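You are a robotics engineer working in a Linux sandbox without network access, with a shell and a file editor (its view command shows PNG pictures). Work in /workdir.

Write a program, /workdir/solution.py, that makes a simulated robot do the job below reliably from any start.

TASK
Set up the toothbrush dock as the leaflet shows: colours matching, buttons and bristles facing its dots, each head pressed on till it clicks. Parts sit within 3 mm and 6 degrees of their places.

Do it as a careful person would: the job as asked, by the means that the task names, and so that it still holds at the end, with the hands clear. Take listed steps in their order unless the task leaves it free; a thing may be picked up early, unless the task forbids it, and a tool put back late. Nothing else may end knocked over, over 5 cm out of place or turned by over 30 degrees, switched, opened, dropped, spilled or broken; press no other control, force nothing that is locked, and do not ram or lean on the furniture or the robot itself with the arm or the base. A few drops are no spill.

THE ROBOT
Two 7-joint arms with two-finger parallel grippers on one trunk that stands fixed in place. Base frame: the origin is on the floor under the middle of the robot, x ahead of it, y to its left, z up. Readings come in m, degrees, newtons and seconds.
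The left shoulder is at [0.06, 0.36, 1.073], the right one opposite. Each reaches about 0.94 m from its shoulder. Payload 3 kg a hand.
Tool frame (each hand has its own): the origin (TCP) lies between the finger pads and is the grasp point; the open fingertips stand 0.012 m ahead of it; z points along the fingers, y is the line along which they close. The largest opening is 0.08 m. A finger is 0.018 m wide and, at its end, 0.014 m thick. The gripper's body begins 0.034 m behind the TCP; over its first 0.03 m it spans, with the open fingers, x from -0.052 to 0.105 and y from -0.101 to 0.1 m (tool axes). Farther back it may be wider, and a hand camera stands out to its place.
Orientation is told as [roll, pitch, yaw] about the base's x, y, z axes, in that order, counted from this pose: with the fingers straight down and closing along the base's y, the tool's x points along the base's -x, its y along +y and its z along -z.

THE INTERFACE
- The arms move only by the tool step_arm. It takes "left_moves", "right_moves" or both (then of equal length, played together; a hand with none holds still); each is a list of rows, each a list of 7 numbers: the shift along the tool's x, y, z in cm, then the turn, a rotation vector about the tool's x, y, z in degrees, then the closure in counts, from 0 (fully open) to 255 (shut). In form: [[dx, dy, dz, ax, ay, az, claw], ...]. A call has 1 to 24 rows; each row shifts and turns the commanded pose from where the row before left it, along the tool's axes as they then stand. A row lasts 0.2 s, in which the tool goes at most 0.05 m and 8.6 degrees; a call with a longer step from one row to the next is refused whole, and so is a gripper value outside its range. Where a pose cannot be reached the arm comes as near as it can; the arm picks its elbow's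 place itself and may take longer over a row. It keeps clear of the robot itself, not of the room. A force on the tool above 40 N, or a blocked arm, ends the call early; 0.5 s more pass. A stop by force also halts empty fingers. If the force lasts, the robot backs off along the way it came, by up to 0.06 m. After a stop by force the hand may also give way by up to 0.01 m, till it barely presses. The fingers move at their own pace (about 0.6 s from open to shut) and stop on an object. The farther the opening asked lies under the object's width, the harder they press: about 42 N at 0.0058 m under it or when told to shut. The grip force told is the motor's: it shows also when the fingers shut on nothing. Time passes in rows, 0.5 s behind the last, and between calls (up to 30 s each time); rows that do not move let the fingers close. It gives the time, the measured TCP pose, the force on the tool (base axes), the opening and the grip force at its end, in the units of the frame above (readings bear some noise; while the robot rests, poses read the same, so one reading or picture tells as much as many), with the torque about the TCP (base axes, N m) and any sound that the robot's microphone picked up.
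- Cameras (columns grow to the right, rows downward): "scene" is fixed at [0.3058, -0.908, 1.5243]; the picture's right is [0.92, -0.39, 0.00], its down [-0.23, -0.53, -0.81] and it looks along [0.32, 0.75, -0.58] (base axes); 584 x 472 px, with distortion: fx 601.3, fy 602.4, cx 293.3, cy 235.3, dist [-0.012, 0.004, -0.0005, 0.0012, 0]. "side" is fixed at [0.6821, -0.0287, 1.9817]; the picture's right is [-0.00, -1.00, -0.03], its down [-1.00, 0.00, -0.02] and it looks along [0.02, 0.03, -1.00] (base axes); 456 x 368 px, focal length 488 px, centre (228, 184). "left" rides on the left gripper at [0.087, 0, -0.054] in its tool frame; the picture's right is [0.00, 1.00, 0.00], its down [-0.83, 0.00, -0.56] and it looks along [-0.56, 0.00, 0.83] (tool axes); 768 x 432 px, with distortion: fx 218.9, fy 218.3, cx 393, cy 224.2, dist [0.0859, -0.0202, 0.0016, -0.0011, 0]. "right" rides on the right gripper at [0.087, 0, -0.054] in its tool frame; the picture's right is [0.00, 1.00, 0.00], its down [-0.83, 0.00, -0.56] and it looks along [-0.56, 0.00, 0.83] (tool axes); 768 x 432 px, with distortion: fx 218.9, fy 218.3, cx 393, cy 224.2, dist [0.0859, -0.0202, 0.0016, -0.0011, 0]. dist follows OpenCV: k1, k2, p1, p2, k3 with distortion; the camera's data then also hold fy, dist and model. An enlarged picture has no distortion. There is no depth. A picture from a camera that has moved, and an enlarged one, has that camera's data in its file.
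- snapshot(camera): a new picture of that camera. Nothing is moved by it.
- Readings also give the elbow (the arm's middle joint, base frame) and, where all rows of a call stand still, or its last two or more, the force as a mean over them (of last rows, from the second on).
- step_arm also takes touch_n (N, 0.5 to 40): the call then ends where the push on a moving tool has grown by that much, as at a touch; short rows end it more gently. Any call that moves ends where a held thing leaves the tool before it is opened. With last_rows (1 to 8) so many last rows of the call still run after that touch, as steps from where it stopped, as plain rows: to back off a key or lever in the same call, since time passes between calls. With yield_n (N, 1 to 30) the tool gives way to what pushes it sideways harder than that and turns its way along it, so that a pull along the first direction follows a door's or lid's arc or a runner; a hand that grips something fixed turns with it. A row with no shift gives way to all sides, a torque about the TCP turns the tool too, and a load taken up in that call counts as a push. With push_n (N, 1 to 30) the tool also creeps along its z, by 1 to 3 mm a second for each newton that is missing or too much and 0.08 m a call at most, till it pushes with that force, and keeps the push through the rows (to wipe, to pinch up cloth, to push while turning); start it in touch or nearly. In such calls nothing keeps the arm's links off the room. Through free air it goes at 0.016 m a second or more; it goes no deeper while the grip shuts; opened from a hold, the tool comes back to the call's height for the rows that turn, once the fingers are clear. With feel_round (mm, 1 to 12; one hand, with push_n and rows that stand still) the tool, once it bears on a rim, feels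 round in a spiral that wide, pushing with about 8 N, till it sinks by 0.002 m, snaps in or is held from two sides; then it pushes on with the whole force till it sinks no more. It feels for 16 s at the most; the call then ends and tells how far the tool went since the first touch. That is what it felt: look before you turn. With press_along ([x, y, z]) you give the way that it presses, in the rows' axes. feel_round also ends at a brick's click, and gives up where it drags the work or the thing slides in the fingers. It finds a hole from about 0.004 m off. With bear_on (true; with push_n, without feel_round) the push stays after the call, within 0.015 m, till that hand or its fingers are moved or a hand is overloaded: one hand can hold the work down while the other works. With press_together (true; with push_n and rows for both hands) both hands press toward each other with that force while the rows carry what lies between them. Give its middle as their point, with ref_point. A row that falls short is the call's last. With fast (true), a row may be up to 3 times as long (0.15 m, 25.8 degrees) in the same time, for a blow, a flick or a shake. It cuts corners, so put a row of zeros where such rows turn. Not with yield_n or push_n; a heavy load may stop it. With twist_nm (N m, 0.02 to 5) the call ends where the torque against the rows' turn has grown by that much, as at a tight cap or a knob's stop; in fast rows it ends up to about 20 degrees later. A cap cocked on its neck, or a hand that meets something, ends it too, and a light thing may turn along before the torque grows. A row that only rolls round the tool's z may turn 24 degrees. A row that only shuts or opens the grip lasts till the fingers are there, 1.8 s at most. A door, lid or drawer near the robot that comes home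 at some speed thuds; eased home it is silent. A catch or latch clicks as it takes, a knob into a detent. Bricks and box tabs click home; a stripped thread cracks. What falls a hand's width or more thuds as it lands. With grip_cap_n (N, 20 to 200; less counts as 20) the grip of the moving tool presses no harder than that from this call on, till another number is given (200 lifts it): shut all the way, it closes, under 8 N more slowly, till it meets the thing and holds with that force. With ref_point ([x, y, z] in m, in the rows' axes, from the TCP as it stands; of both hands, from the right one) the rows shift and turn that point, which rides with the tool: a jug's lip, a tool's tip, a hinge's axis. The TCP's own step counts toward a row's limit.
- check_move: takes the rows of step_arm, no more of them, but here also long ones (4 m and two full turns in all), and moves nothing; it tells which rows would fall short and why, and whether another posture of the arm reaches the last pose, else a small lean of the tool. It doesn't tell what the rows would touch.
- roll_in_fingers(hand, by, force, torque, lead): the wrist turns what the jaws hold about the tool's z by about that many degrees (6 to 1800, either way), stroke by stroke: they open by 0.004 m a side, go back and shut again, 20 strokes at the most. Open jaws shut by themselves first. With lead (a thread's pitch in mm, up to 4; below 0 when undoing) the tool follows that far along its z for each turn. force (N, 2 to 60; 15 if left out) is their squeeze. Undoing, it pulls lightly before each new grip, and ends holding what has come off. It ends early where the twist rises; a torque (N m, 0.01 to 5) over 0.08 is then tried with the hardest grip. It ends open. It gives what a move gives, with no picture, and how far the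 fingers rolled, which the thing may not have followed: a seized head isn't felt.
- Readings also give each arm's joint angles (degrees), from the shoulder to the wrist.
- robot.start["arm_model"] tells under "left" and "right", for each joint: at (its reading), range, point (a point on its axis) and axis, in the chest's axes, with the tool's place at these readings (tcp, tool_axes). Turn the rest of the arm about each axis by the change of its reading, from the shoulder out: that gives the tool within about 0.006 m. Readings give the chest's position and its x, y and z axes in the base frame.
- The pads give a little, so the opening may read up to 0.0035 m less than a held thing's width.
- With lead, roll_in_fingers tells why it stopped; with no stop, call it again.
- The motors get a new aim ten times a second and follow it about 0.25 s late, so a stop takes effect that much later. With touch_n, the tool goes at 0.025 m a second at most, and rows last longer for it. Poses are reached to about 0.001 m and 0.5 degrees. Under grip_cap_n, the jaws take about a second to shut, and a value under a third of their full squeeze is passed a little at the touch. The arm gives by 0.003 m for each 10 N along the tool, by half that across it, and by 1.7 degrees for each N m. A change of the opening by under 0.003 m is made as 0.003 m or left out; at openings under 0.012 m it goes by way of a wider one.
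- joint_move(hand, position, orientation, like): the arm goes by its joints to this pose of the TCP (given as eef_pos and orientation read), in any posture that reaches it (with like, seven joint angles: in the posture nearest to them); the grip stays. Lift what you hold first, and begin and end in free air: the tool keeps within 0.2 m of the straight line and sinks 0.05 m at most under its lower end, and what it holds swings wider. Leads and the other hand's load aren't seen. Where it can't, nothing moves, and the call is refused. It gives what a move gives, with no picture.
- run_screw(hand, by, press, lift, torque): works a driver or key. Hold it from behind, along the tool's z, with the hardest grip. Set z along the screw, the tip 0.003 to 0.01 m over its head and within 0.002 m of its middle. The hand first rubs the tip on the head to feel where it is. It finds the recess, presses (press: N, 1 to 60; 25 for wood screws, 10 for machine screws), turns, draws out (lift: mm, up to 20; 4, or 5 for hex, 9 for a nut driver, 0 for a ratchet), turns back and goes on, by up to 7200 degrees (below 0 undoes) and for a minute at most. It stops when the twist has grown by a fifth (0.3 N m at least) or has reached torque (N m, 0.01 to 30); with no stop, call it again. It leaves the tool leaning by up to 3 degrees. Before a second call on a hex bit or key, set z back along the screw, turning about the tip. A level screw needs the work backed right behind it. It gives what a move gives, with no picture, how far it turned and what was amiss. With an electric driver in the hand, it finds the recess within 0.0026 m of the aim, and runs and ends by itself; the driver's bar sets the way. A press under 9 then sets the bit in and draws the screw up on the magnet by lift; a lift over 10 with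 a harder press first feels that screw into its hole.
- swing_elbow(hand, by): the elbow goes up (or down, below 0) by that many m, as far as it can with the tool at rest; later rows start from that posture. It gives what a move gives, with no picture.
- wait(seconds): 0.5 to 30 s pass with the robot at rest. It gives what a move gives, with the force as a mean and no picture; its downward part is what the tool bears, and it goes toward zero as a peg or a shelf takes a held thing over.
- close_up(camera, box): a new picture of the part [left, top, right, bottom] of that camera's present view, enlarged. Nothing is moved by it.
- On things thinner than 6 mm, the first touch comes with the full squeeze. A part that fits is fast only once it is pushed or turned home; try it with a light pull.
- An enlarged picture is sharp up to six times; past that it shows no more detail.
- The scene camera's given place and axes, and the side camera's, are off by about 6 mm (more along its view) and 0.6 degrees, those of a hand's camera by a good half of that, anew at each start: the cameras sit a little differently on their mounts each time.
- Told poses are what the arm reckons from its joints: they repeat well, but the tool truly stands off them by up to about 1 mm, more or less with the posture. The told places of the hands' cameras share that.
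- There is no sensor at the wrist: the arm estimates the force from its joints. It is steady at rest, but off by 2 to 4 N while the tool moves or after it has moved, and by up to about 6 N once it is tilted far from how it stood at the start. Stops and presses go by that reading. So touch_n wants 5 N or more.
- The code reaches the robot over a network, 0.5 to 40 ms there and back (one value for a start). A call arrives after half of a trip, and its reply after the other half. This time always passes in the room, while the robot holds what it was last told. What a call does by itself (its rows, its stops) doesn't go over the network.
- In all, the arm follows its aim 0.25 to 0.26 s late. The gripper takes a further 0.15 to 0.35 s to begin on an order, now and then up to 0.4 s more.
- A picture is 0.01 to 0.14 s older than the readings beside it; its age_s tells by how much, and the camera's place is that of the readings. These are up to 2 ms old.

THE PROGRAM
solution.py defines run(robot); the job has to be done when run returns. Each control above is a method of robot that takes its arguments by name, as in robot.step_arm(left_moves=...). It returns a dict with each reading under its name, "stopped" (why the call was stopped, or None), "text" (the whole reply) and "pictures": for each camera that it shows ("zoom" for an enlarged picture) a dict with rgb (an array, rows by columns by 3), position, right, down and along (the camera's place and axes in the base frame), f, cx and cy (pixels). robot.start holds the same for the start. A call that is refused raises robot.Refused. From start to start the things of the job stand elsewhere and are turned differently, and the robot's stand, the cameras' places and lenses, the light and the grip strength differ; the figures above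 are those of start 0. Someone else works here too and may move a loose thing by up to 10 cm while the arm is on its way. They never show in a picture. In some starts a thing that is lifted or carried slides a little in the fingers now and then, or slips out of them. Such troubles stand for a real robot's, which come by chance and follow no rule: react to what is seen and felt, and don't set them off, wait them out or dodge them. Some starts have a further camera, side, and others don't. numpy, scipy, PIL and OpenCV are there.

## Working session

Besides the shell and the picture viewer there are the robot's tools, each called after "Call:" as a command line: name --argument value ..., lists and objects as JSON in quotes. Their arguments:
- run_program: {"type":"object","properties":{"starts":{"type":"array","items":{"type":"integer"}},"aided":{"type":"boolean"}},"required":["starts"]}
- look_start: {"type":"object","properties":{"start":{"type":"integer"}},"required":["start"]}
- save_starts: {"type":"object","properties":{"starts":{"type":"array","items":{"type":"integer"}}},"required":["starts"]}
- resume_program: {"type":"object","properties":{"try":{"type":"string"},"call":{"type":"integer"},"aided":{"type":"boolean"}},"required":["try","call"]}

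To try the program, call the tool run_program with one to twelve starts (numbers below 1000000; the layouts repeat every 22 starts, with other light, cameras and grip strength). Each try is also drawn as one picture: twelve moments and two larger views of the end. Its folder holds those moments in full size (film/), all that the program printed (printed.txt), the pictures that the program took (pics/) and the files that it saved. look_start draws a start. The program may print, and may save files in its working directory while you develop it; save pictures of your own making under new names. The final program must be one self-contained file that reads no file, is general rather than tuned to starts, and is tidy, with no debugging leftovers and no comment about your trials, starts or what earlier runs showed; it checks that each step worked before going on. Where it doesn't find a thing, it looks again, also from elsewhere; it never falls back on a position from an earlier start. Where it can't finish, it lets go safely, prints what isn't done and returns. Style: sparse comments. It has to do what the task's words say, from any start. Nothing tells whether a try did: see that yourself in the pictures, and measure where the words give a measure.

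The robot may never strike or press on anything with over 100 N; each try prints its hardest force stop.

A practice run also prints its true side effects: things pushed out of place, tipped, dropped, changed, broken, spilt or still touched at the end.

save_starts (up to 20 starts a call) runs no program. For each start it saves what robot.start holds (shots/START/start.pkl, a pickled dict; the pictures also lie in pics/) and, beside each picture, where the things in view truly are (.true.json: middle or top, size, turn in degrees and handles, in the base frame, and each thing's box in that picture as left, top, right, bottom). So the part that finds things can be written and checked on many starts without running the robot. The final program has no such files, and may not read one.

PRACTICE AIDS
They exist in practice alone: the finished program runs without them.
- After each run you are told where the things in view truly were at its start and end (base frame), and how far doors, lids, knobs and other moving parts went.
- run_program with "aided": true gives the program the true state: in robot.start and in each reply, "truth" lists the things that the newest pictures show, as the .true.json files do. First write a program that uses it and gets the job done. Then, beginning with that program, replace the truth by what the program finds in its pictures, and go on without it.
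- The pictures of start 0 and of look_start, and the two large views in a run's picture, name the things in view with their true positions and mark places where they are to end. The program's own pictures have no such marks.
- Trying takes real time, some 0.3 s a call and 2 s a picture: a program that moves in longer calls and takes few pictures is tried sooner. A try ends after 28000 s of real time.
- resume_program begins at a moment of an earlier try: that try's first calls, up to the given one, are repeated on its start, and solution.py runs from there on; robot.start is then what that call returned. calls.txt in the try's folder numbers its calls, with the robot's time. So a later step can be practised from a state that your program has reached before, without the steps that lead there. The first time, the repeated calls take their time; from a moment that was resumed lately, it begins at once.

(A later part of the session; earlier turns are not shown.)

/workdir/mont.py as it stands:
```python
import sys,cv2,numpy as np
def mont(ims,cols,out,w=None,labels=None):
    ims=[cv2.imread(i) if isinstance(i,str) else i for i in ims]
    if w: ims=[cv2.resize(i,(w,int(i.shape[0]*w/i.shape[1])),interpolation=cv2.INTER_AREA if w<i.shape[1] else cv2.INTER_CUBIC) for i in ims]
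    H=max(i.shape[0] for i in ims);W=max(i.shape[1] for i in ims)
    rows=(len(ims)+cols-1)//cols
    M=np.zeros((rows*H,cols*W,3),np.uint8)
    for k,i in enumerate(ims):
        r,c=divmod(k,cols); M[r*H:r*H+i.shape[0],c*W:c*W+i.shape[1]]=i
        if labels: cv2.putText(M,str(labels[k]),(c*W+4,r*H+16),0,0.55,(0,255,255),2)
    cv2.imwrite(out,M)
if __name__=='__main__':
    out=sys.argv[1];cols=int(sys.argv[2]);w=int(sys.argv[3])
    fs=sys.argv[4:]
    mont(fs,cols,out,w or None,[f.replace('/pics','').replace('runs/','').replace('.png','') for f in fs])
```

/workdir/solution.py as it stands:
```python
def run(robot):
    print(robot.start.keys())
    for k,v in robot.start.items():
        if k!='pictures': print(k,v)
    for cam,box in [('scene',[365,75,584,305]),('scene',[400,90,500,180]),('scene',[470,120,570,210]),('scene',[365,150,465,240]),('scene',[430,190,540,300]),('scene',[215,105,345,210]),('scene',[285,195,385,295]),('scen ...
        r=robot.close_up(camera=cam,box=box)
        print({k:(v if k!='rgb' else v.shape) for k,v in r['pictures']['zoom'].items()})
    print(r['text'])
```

View /workdir/pics/a.png

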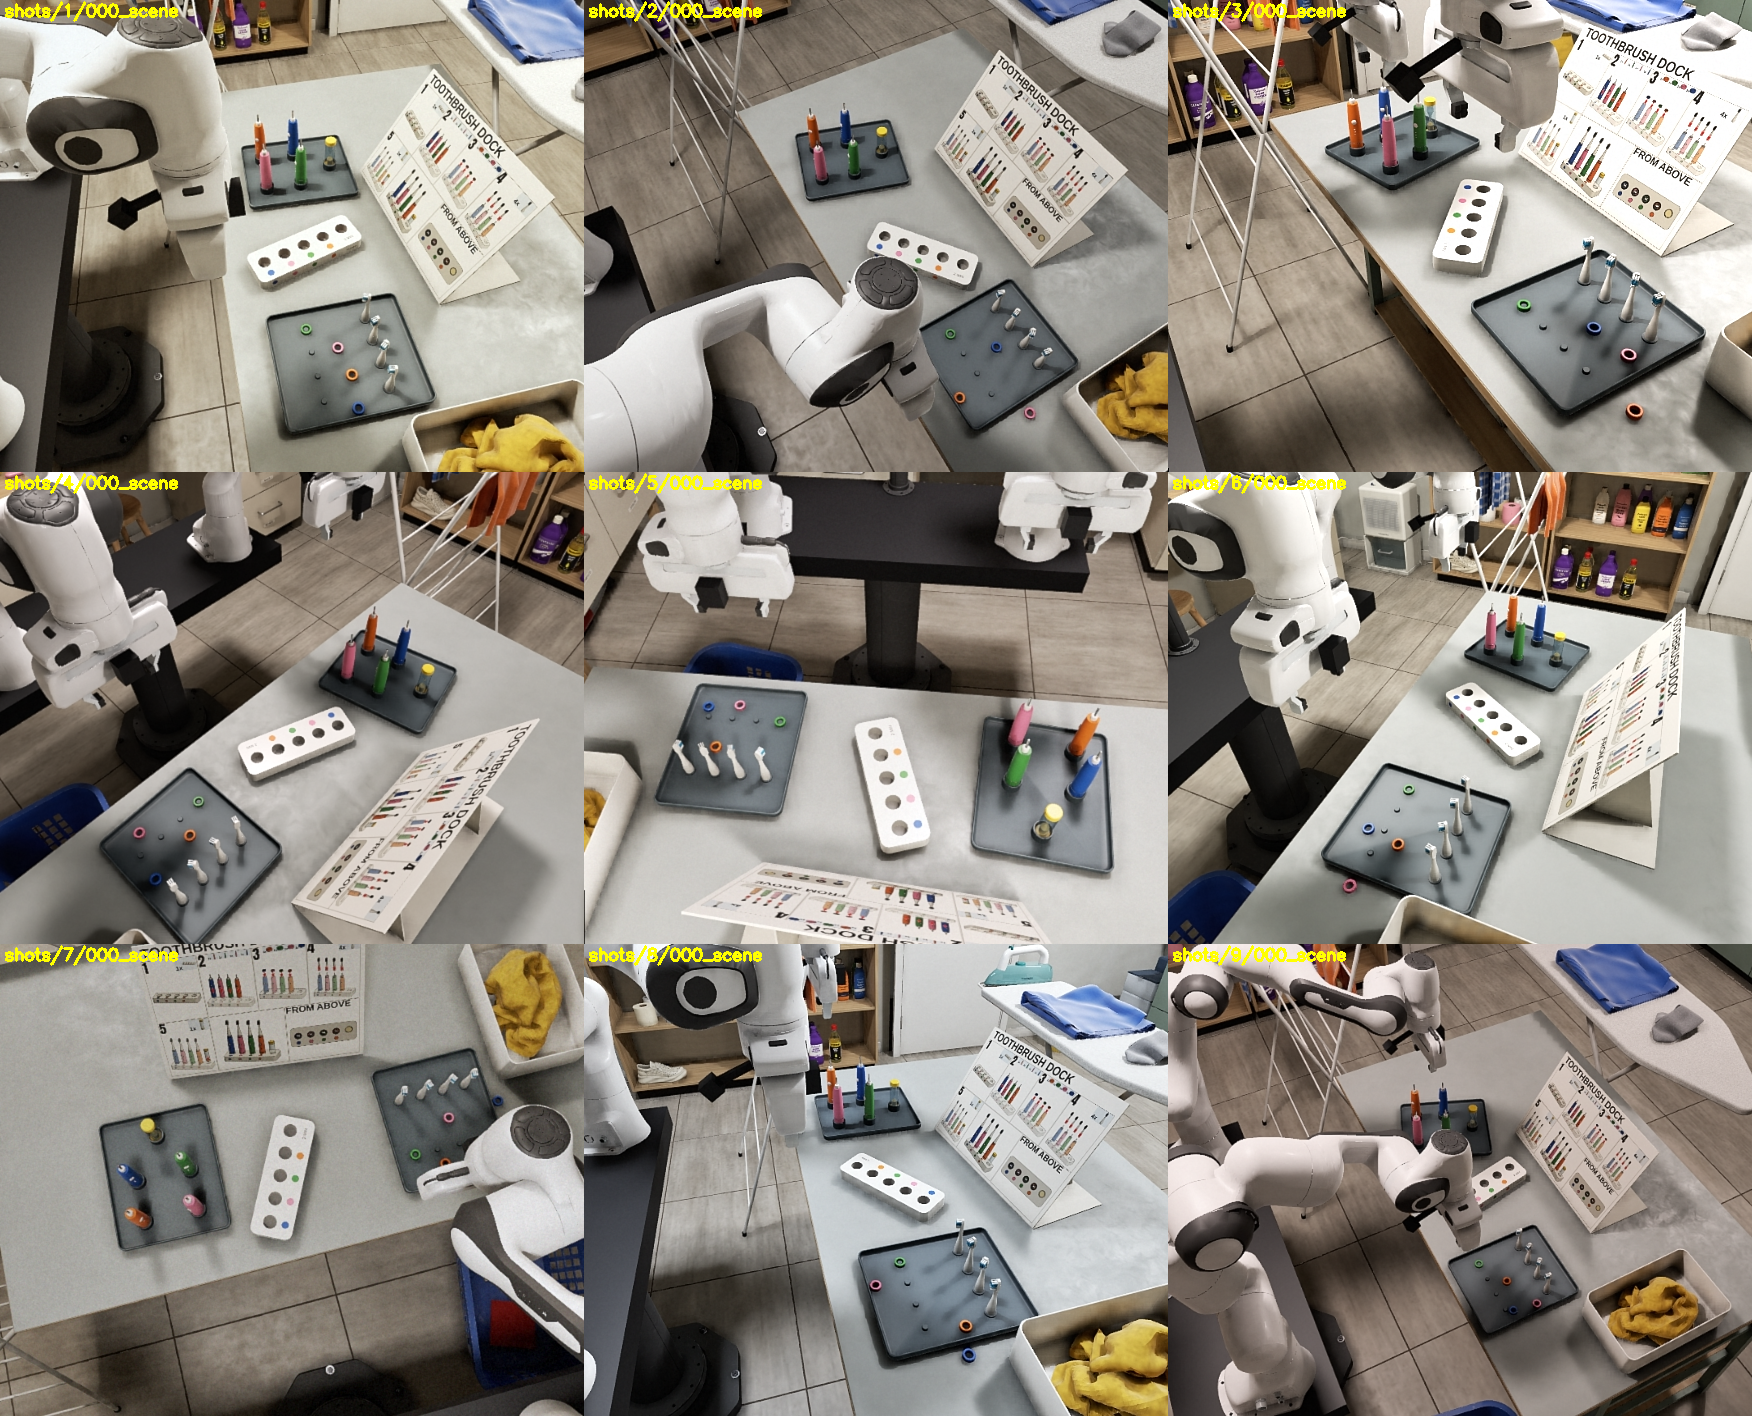

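View /workdir/pics/b.png

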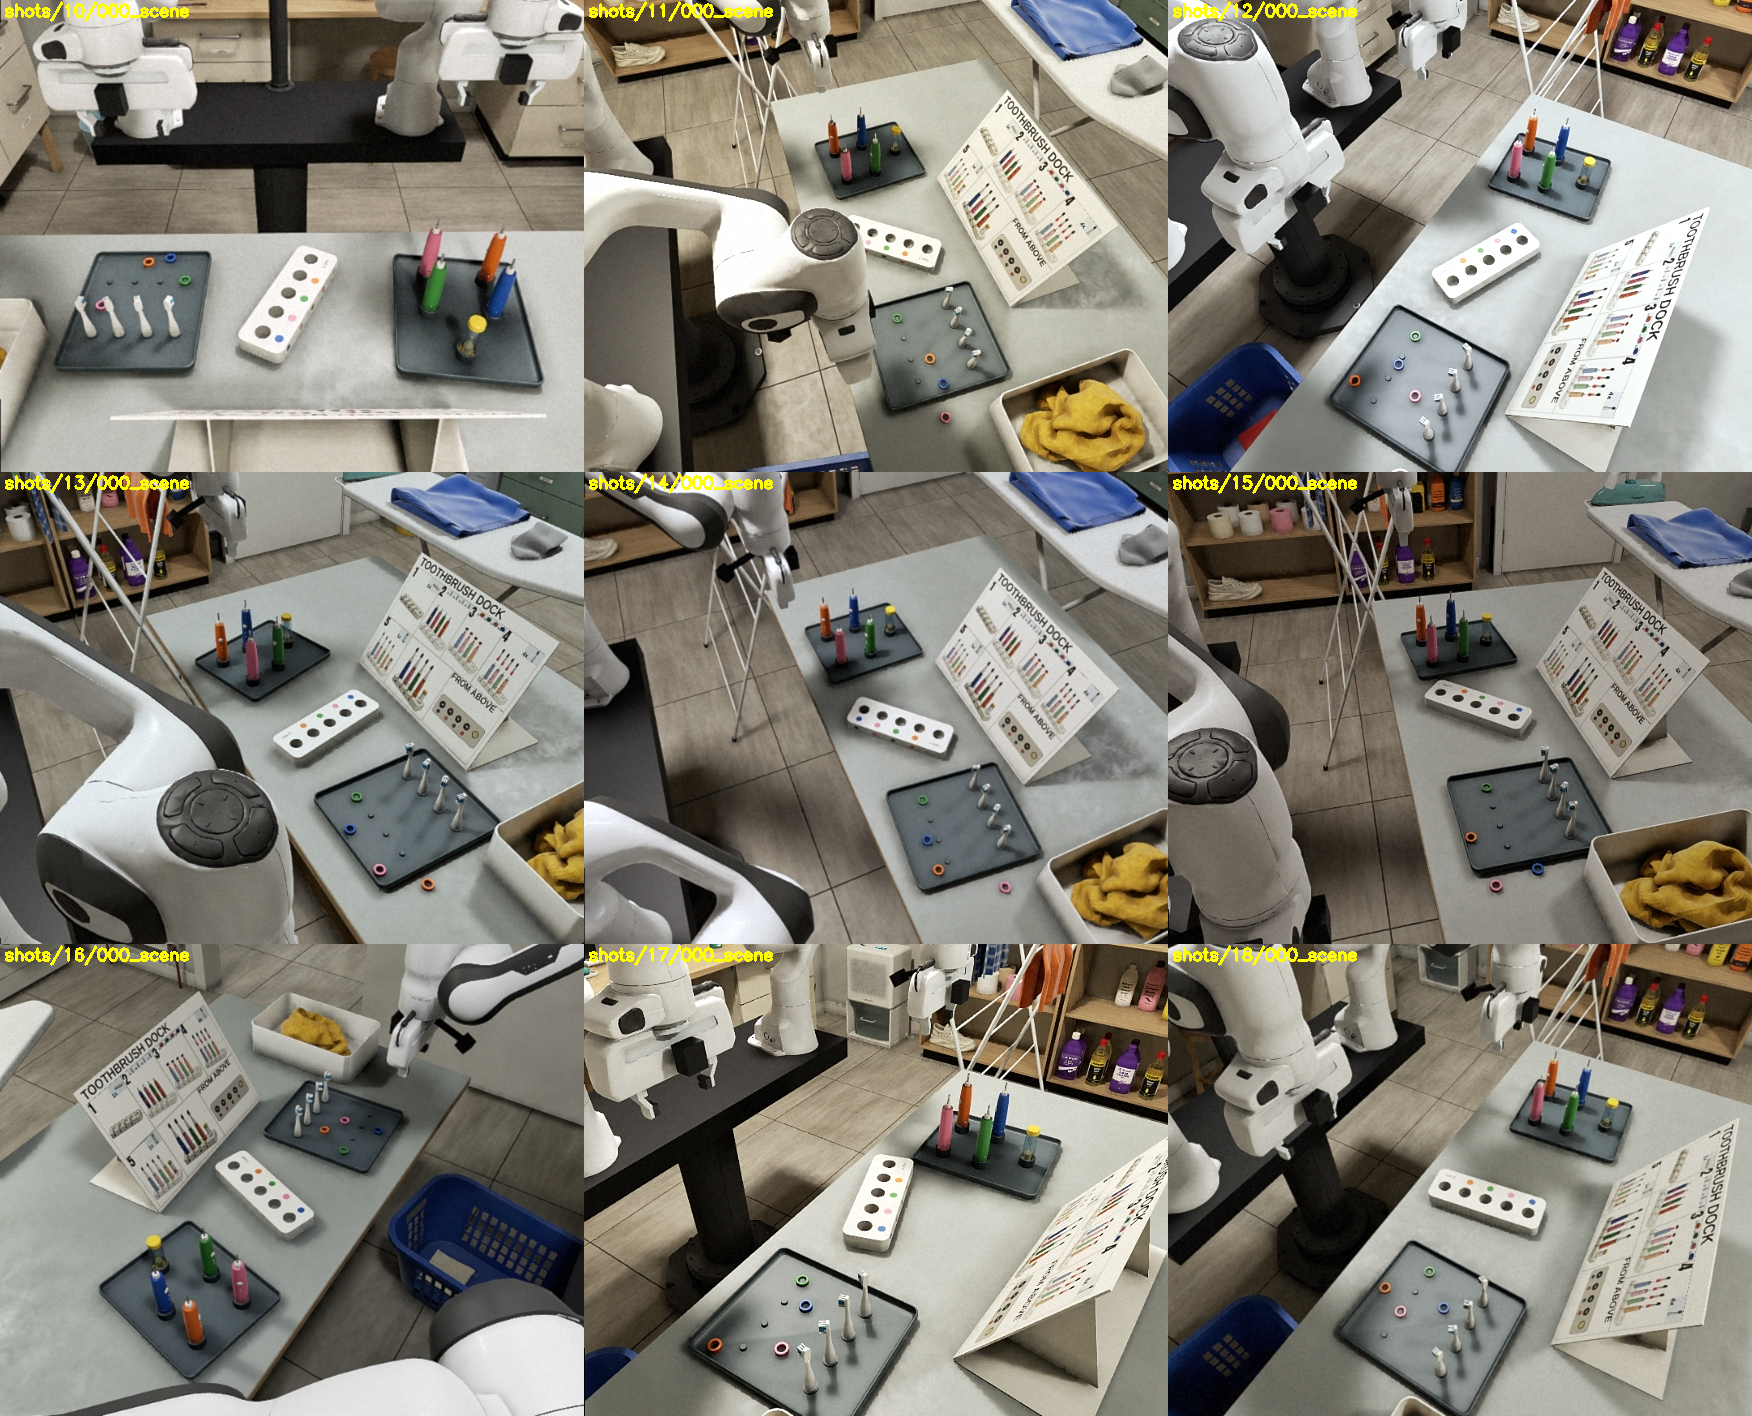

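```bash
cd /workdir; cat > lib0.py <<'E'
import numpy as np, time, pickle
from scipy.spatial.transform import Rotation as Rot
R0=np.diag([-1.,1,-1])
def rpy(o): return Rot.from_euler('xyz',o,degrees=True).as_matrix()@R0
def Rz(a): return Rot.from_euler('z',a,degrees=True).as_matrix()
def Ry(a): return Rot.from_euler('y',a,degrees=True).as_matrix()
def tool(az,tilt=0): return Rz(az)@Ry(-tilt)@R0
class A:
    def __init__(s,robot,h):
        s.r=robot;s.h=h;s.last=robot.start;s.claw=int(round(255*(1-robot.start[h+'_grip_width']/0.08)))
        s.claw=min(255,max(0,s.claw))
    def pose(s): return np.array(s.last[s.h+'_eef_pos']),rpy(s.last[s.h+'_orientation'])
    def step(s,rows,**k):
        t=time.time()
        s.last=s.r.step_arm(**{s.h+'_moves':rows},**k)
        L=s.last;h=s.h
        print(h,len(rows),k,'t=%.1f'%L['clock'],L[h+'_eef_pos'],L[h+'_orientation'],'F',L[h+'_force'],'T',L[h+'_torque'],'w',L[h+'_grip_width'],L[h+'_gripper_force'],'q',L[h+'_joint angles'],L['stopped'],list(L.get('pictures',{})),'%.1fs'%(time.time()-t))
        for l in L['text'].split('\n'):
            if not l.startswith(('left_','right_','chest','clock')): print('    |',l)
        return L
    def go(s,p,R=None,w=None,v=0.03,a=7,hold=1,**k):
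        p0,Ra=s.pose(); p=np.array(p,float)
        if R is None: R=Ra
        if w is not None: s.claw=int(round(255*(1-w/0.08)))
        rv=Rot.from_matrix(Ra.T@R).as_rotvec()
        n=max(1,int(np.ceil(max(np.linalg.norm(p-p0)/v,np.degrees(np.linalg.norm(rv))/a))))
        rows=[];Rc=Ra
        for i in range(n):
            rows.append([*(Rc.T@(p-p0)/n*100),*np.degrees(rv/n),s.claw]); Rc=Rc@Rot.from_rotvec(rv/n).as_matrix()
        rows+=[[0,0,0,0,0,0,s.claw]]*hold
        rows=[[float(x) for x in r] for r in rows]
        for i in range(0,len(rows),24):
            L=s.step(rows[i:i+24],**k)
            if L['stopped']: break
        return L
    def grip(s,w,**k):
        s.claw=int(round(255*(1-w/0.08))); return s.step([[0,0,0,0,0,0,s.claw]],**k)
    def zoom(s,P,half):
        import cv2
        p,R=s.pose()
        c=R.T@(np.array(P)-p)-np.array([.087,0,-.054])
        M=np.array([[0,1,0],[-.8276,0,-.5613],[-.5613,0,.8276]]); c=M@c
        uv=cv2.projectPoints(c[None],np.zeros(3),np.zeros(3),np.array([[218.9,0,393],[0,218.3,224.2],[0,0,1]]),np.array([0.0859,-0.0202,0.0016,-0.0011,0]))[0].ravel()
        hp=218.9*half/c[2]
        box=[int(max(0,uv[0]-hp)),int(max(0,uv[1]-hp)),int(min(768,uv[0]+hp)),int(min(432,uv[1]+hp))]
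        t=time.time()
        r=s.r.close_up(camera=s.h,box=box); z=r['pictures']['zoom']
        print('zoom',box,{k:v for k,v in z.items() if k!='rgb'},z['rgb'].shape,'%.1fs'%(time.time()-t))
        return z
def find(robot,name):
    return [t for t in robot.start['truth'] if name in t['name']]
E
cat > e1.py <<'E'
def run(robot):
    L=A(robot,'left');R=A(robot,'right')
    h=np.array(find(robot,'pink toothbrush')[0]['centre'])
    L.go([h[0]-0.08,h[1],0.98],tool(0,0))
    t=time.time();robot.snapshot(camera='left');print(time.time()-t)
    L.go([h[0]-0.06,h[1],0.88],tool(0,45),w=0.04)
    robot.snapshot(camera='left')
    L.zoom([h[0],h[1],0.87],0.03)
    L.zoom([h[0],h[1],0.82],0.08)
    L.go([h[0]-0.08,h[1],0.98],tool(0,0))
    L.go([h[0],h[1],0.93],tool(0,0))
    L.zoom([h[0],h[1],0.87],0.03)
    L.zoom([h[0],h[1],0.82],0.08)
    L.go([h[0],h[1],0.93],tool(0,0),w=0)
    L.zoom([h[0],h[1],0.93],0.03)
    L.go([0.68,0.1,1.0],tool(0,0))
    d=np.array(find(robot,'dock')[0]['centre'])
    L.go([0.70,0.01,0.85],tool(-20,0),w=0.08)
    robot.snapshot(camera='left')
    L.zoom(d,0.1)
    L.go([0.6,0.3,1.05],tool(0,0))
    R.go([0.7,-0.3,1.0],tool(0,0))
    robot.snapshot(camera='right')
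    R.go([0.79,-0.315,0.875],tool(0,0))
    robot.snapshot(camera='right')
    R.zoom([0.823,-0.315,0.8],0.05)
    R.zoom([0.823,-0.315,0.825],0.02)
    R.zoom([0.724,-0.294,0.75],0.02)
    R.zoom([0.705,-0.218,0.75],0.02)
    robot.close_up(camera='scene',box=[330,150,560,380])
    print(robot.check_move(right_moves=[[-10,10,0,0,0,0,0]]))
E
cat lib0.py e1.py > solution.py
```

```text
(no output)
```

Call:
run_program --starts '[0]' --aided true

```text
start 0: the program ran to its end; ended at 24 s after 27 calls; force stops 0; side effects: none; picture: runs/003_start0/film.png
truly, at the start (base frame, m): toothbrush dock middle [0.784, 0.01, 0.755], turned -137.0 degrees; blue toothbrush handle middle [0.793, 0.382, 0.82], turned -77.0 degrees; blue marker ring middle [0.724, -0.294, 0.75], turned 139.0 degrees; pink toothbrush handle middle [0.688, 0.292, 0.82], turned -142.0 degrees; pink marker ring middle [0.747, -0.434, 0.744], turned 116.0 degrees; green toothbrush handle middle [0.771, 0.275, 0.82], turned -92.0 degrees; green marker ring middle [0.705, -0.218, 0.75], turned -90.0 degrees; orange toothbrush handle middle [0.71, 0.399, 0.82], turned -52.0 degrees; orange marker ring middle [0.65, -0.355, 0.75], turned -144.0 degrees; sand timer middle [0.865, 0.312, 0.791], turned -102.0 degrees; brush head middle [0.823, -0.218, 0.792], turned -110.0 degrees; brush head middle [0.823, -0.267, 0.792], turned -75.0 degrees; brush head middle [0.823, -0.315, 0.792], turned -55.0 degrees; brush head middle [0.823, -0.362, 0.792], turned -100.0 degrees; handle tray middle [0.782, 0.329, 0.753], turned -102.0 degrees
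truly, at the end (base frame, m): toothbrush dock middle [0.784, 0.01, 0.755], turned -137.0 degrees; blue toothbrush handle middle [0.793, 0.382, 0.82], turned -77.0 degrees; blue marker ring middle [0.724, -0.294, 0.75], turned 139.0 degrees; pink toothbrush handle middle [0.688, 0.292, 0.82], turned -142.0 degrees; pink marker ring middle [0.747, -0.434, 0.744], turned 116.0 degrees; green toothbrush handle middle [0.771, 0.275, 0.82], turned -92.0 degrees; green marker ring middle [0.705, -0.218, 0.75], turned -90.0 degrees; orange toothbrush handle middle [0.71, 0.399, 0.82], turned -52.0 degrees; orange marker ring middle [0.65, -0.355, 0.75], turned -144.0 degrees; sand timer middle [0.865, 0.312, 0.791], turned -102.0 degrees; brush head middle [0.823, -0.218, 0.792], turned -110.0 degrees; brush head middle [0.823, -0.267, 0.792], turned -75.0 degrees; brush head middle [0.823, -0.315, 0.792], turned -55.0 degrees; brush head middle [0.823, -0.362, 0.792], turned -100.0 degrees; brush head tray middle [0.765, -0.29, 0.753], turned -90.0 degrees; small washing tub middle [0.965, -0.53, 0.785], turned -90.0 degrees
he last pose from here; it does with the tool turned by [0.0, -30.0, 0.0] degrees about the base axes)', 'truth': [{'name': 'toothbrush dock', 'centre': [0.784, 0.01, 0.755], 'size': [0.25, 0.084, 0.03], 'yaw': -137.0, 'tilt': 0, 'foot_top_z': [0.74, 0.77]}, {'name': 'blue toothbrush handle', 'centre': [0.793, 0.382, 0.82], 'size': [0.026, 0.026, 0.147], 'yaw': -77.0, 'tilt': 0, 'foot_top_z': [0.746, 0.893]}, {'name': 'blue marker ring', 'centre': [0.724, -0.294, 0.75], 'size': [0.021, 0.02, 0.008], 'yaw': 139.0, 'tilt': 0, 'foot_top_z': [0.746, 0.754]}, {'name': 'pink toothbrush handle', 'centre': [0.688, 0.292, 0.82], 'size': [0.026, 0.026, 0.147], 'yaw':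 -142.0, 'tilt': 0, 'foot_top_z': [0.746, 0.893]}, {'name': 'pink marker ring', 'centre': [0.747, -0.434, 0.744], 'size': [0.021, 0.02, 0.008], 'yaw': 116.0, 'tilt': 0, 'foot_top_z': [0.74, 0.748]}, {'name': 'green toothbrush handle', 'centre': [0.771, 0.275, 0.82], 'size': [0.026, 0.026, 0.147], 'yaw': -92.0, 'tilt': 0, 'foot_top_z': [0.746, 0.893]}, {'name': 'green marker ring', 'centre': [0.705, -0.218, 0.75], 'size': [0.021, 0.02, 0.008], 'yaw': -90.0, 'tilt': 0, 'foot_top_z': [0.746, 0.754]}, {'name': 'orange toothbrush handle', 'centre': [0.71, 0.399, 0.82], 'size': [0.026, 0.026, 0.147], 'yaw': -52.0, 'tilt': 0, 'foot_top_z': [0.746, 0.893]}, {'name': 'orange marker ring', 'centre': [0.65, -0.355, 0.75], 'size': [0.021, 0.02, 0.008], 'yaw': -144.0, 'tilt': 0, 'foot_top_z': [0.746, 0.754]}, {'name': 'sand timer', 'centre': [0.865, 0.312, 0.791], 'size': [0.026, 0.026, 0.09], 'yaw': -102.0, 'tilt': 0, 'foot_top_z': [0.746, 0.836]}, {'name': 'brush head', 'centre': [0.823, -0.218, 0.792], 'size': [0.016, 0.019, 0.086], 'yaw': -110.0, 'tilt': 0, 'foot_top_z': [0.749, 0.835]}, {'name': 'brush head', 'centre': [0.823, -0.267, 0.792], 'size': [0.016, 0.019, 0.086], 'yaw': -75.0, 'tilt': 0, 'foot_top_z': [0.749, 0.835]}, {'name': 'brush head', 'centre': [0.823, -0.315, 0.792], 'size': [0.016, 0.019, 0.086], 'yaw': -55.0, 'tilt': 0, 'foot_top_z': [0.749, 0.835]}, {'name': 'brush head', 'centre': [0.823, -0.362, 0.792], 'size': [0.016, 0.019, 0.086], 'yaw': -100.0, 'tilt': 0, 'foot_top_z': [0.749, 0.835]}, {'name': 'brush head tray', 'centre': [0.765, -0.29, 0.753], 'size': [0.23, 0.27, 0.026], 'yaw': -90.0, 'tilt': 0, 'foot_top_z': [0.74, 0.766]}, {'name': 'small washing tub', 'centre': [0.965, -0.53, 0.785], 'size': [0.19, 0.3, 0.09], 'yaw': -90.0, 'tilt': 0, 'foot_top_z':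 [0.74, 0.83]}], 'pictures': {}}
```

```bash
cd /workdir; cat runs/002*/printed.txt; ls runs/002*/pics | grep png; cat runs/002*/calls.txt | cut -c1-200
```

```text
cat: 'runs/002*/printed.txt': No such file or directory
ls: cannot access 'runs/002*/pics': No such file or directory
cat: 'runs/002*/calls.txt': No such file or directory
```

```bash
cd /workdir; cut -c1-600 runs/003*/printed.txt; ls runs/003*/pics | grep png | tr '\n' ' '; cat runs/003*/calls.txt | cut -c1-150 | head -8
```

```text
left 7 {} t=2.0 [0.607, 0.2917, 0.9806] [0.0, 0.1, 0.0] F [-0.7, -1.6, 2.2] T [0.2, 0.08, 0.02] w 0.08 0.2 q [7.8, 6.8, -0.7, 124.1, 0.1, 49.1, 7.0] None [] 1.5s
    | left joints allow a turn about the tool's z of: [220.0, -110.0]
0.8659093379974365
left 8 {} t=4.2 [0.629, 0.2917, 0.8798] [0.0, -45.1, 0.1] F [-0.2, -4.3, 1.0] T [0.11, 0.08, 0.23] w 0.04 0.0 q [32.0, 27.2, -24.2, 143.6, -0.7, -32.9, 15.5] None [] 1.6s
    | left joints allow a turn about the tool's z of: [220.0, -120.0]
zoom [350, 243, 436, 328] {'position': array([0.5301, 0.291 , 0.8567]), 'right': array([-1.6e-03,  1.0e+00,  2.0e-04]), 'down': array([1.856e-01, 1.000e-04, 9.826e-01]), 'along': array([ 0.9826,  0.0017, -0.1856]), 'f': 1143.4, 'cx': 383.9, 'cy': -98.2, 'age_s': 0.046} (435, 768, 3) 0.9s
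zoom [285, 108, 500, 323] {'position': array([0.5301, 0.291 , 0.8567]), 'right': array([-1.7e-03,  1.0e+00,  2.0e-04]), 'down': array([1.857e-01, 1.000e-04, 9.826e-01]), 'along': array([ 0.9826,  0.0017, -0.1857]), 'f': 450.2, 'cx': 384.5, 'cy': 235.0, 'age_s': 0.052} (435, 768, 3) 0.8s
left 8 {} t=6.5 [0.6078, 0.2915, 0.98] [0.1, 0.1, -0.1] F [-0.4, -0.8, 0.0] T [0.01, 0.07, -0.03] w 0.04 0.0 q [19.2, 7.1, -12.3, 124.0, 2.0, 49.2, 5.7] None [] 1.7s
    | left joints allow a turn about the tool's z of: [210.0, -110.0]
left 5 {} t=8.0 [0.6879, 0.2918, 0.9297] [0.0, 0.1, -0.1] F [0.4, -2.8, 0.5] T [0.1, 0.28, -0.09] w 0.04 0.1 q [16.5, 24.0, -11.2, 108.0, 6.0, 48.7, 2.3] None [] 1.6s
    | left joints allow a turn about the tool's z of: [250.0, -140.0]
zoom [347, 191, 439, 282] {'position': array([0.6019, 0.2916, 0.9838]), 'right': array([6.0e-04, 1.0e+00, 1.2e-03]), 'down': array([ 0.828 , -0.0012,  0.5607]), 'along': array([ 5.607e-01,  7.000e-04, -8.280e-01]), 'f': 1048.9, 'cx': 383.7, 'cy': 159.3, 'age_s': 0.037} (435, 768, 3) 0.7s
zoom [298, 106, 488, 295] {'position': array([0.6019, 0.2916, 0.9838]), 'right': array([5.0e-04, 1.0e+00, 1.2e-03]), 'down': array([ 0.8279, -0.0011,  0.5608]), 'along': array([ 5.608e-01,  8.000e-04, -8.279e-01]), 'f': 510.9, 'cx': 383.6, 'cy': 271.1, 'age_s': 0.034} (435, 768, 3) 0.6s
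left 2 {} t=9.6 [0.6879, 0.2917, 0.9296] [0.1, 0.1, -0.1] F [0.3, -2.8, 0.3] T [0.11, 0.27, -0.07] w 0.0 32.6 q [16.5, 24.0, -11.2, 108.0, 6.0, 48.7, 2.3] None [] 1.0s
    | left joints allow a turn about the tool's z of: [250.0, -140.0]
zoom [323, 253, 464, 394] {'position': array([0.6019, 0.2916, 0.9837]), 'right': array([5.0e-04, 1.0e+00, 1.3e-03]), 'down': array([ 0.8279, -0.0012,  0.5609]), 'along': array([ 5.609e-01,  8.000e-04, -8.279e-01]), 'f': 708.6, 'cx': 382.0, 'cy': -92.4, 'age_s': 0.032} (435, 768, 3) 0.6s
left 8 {} t=11.7 [0.6808, 0.1004, 1.0014] [-0.1, -0.3, 0.0] F [0.1, -1.9, 1.1] T [0.18, 0.18, -0.05] w 0.0 32.9 q [28.0, 25.2, -6.2, 94.3, 3.0, 60.3, 20.8] None [] 1.7s
    | left joints allow a turn about the tool's z of: [240.0, -100.0]
left 7 {} t=13.7 [0.6996, 0.0097, 0.8496] [0.1, 0.1, -19.7] F [0.4, -1.3, 1.5] T [0.13, 0.15, -0.05] w 0.0798 0.1 q [29.3, 47.2, -0.8, 80.7, 0.6, 52.2, 8.7] None [] 1.9s
    | left joints allow a turn about the tool's z of: [240.0, -130.0]
zoom [320, 178, 523, 380] {'position': array([0.6184, 0.0385, 0.9035]), 'right': array([0.3363, 0.9418, 0.0014]), 'down': array([ 0.7795, -0.2791,  0.5609]), 'along': array([ 0.5285, -0.1874, -0.828 ]), 'f': 485.3, 'cx': 323.4, 'cy': 102.1, 'age_s': 0.025} (435, 768, 3) 0.7s
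left 14 {} t=17.2 [0.6009, 0.3018, 1.0493] [-0.4, 0.2, -0.2] F [0.6, -2.8, 0.8] T [0.18, 0.25, 0.07] w 0.0798 0.1 q [16.0, 0.7, -10.0, 121.0, 0.6, 58.5, 5.5] None [] 2.5s
    | left joints allow a turn about the tool's z of: [210.0, -110.0]
right 17 {} t=21.3 [0.7001, -0.2994, 0.9999] [-0.1, 0.1, 0.2] F [-0.2, 1.1, 0.0] T [-0.26, -0.09, 0.02] w 0.08 0.0 q [-12.0, 21.2, 19.5, 102.0, -8.3, 58.3, 10.5] None [] 3.8s
    | right joints allow a turn about the tool's z of: [110.0, -240.0]
right 7 {} t=23.3 [0.7897, -0.3155, 0.875] [0.2, -0.2, -0.4] F [1.7, 1.9, 0.5] T [-0.18, 0.14, 0.0] w 0.08 0.0 q [-9.0, 46.4, 16.5, 80.3, -14.3, 55.1, 11.2] None [] 1.5s
    | right joints allow a turn about the tool's z of: [130.0, -240.0]
zoom [330, 195, 456, 320] {'position': array([ 0.7026, -0.3148,  0.9285]), 'right': array([0.0056, 1.    , 0.0042]), 'down': array([ 0.8249, -0.007 ,  0.5652]), 'along': array([ 5.652e-01,  3.000e-04, -8.249e-01]), 'f': 770.6, 'cx': 383.7, 'cy': 102.8, 'age_s': 0.05} (435, 768, 3) 0.6s
zoom [365, 254, 422, 311] {'position': array([ 0.7026, -0.3148,  0.9285]), 'right': array([0.0056, 1.    , 0.0042]), 'down': array([ 0.8248, -0.007 ,  0.5654]), 'along': array([ 5.654e-01,  3.000e-04, -8.248e-01]), 'f': 1699.6, 'cx': 379.7, 'cy': -231.2, 'age_s': 0.024} (435, 768, 3) 0.6s
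zoom [394, 80, 449, 135] {'position': array([ 0.7027, -0.3148,  0.9286]), 'right': array([0.0057, 1.    , 0.0042]), 'down': array([ 0.8247, -0.007 ,  0.5655]), 'along': array([ 5.656e-01,  3.000e-04, -8.247e-01]), 'f': 1815.4, 'cx': 151.1, 'cy': 1165.3, 'age_s': 0.031} (435, 768, 3) 0.6s
zoom [513, 40, 571, 99] {'position': array([ 0.7027, -0.3148,  0.9286]), 'right': array([0.0057, 1.    , 0.0041]), 'down': array([ 0.8247, -0.007 ,  0.5656]), 'along': array([ 5.656e-01,  3.000e-04, -8.247e-01]), 'f': 1705.0, 'cx': -715.6, 'cy': 1362.6, 'age_s': 0.028} (435, 768, 3) 0.6s
{'stopped': None, 'text': 'right hand would fall short: row 1 (row 1: the arm is stretched; short by 0.043 m and 0.0 degrees; no clear posture reaches the last pose from here; it does with the tool turned by [0.0, -30.0, 0.0] degrees about the base axes)', 'right hand would fall short': 'row 1 (row 1: the arm is stretched; short by 0.043 m and 0.0 degrees; no clear posture reaches the last pose from here; it does with the tool turned by [0.0, -30.0, 0.0] degrees about the base axes)', 'truth': [{'name': 'toothbrush dock', 'centre': [0.784, 0.01, 0.755], 'size': [0.25, 0.084, 0.03], 'yaw': -137
000_left.png 000_right.png 000_scene.png 000_side.png 002_left.png 004_left.png 005_zoom.png 006_zoom.png 010_zoom.png 011_zoom.png 013_zoom.png 017_left.png 018_zoom.png 022_right.png 025_right.png 026_zoom.png 027_zoom.png 028_zoom.png 029_zoom.png 030_zoom.png 1 2.0 s step_arm
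2 2.0 s snapshot
3 4.2 s step_arm
4 4.2 s snapshot
5 4.3 s close_up
6 4.4 s close_up
7 6.5 s step_arm
8 8.0 s step_arm
```

```bash
cd /workdir; P=runs/003_start0/pics; python3 mont.py pics/a.png 2 0 $P/{002_left,004_left,005_zoom,006_zoom,010_zoom,011_zoom}.png;  python3 mont.py pics/b.png 2 0 $P/{013_zoom,018_zoom,025_right,026_zoom,027_zoom,028_zoom,029_zoom,030_zoom}.png
```

```text
(no output)
```

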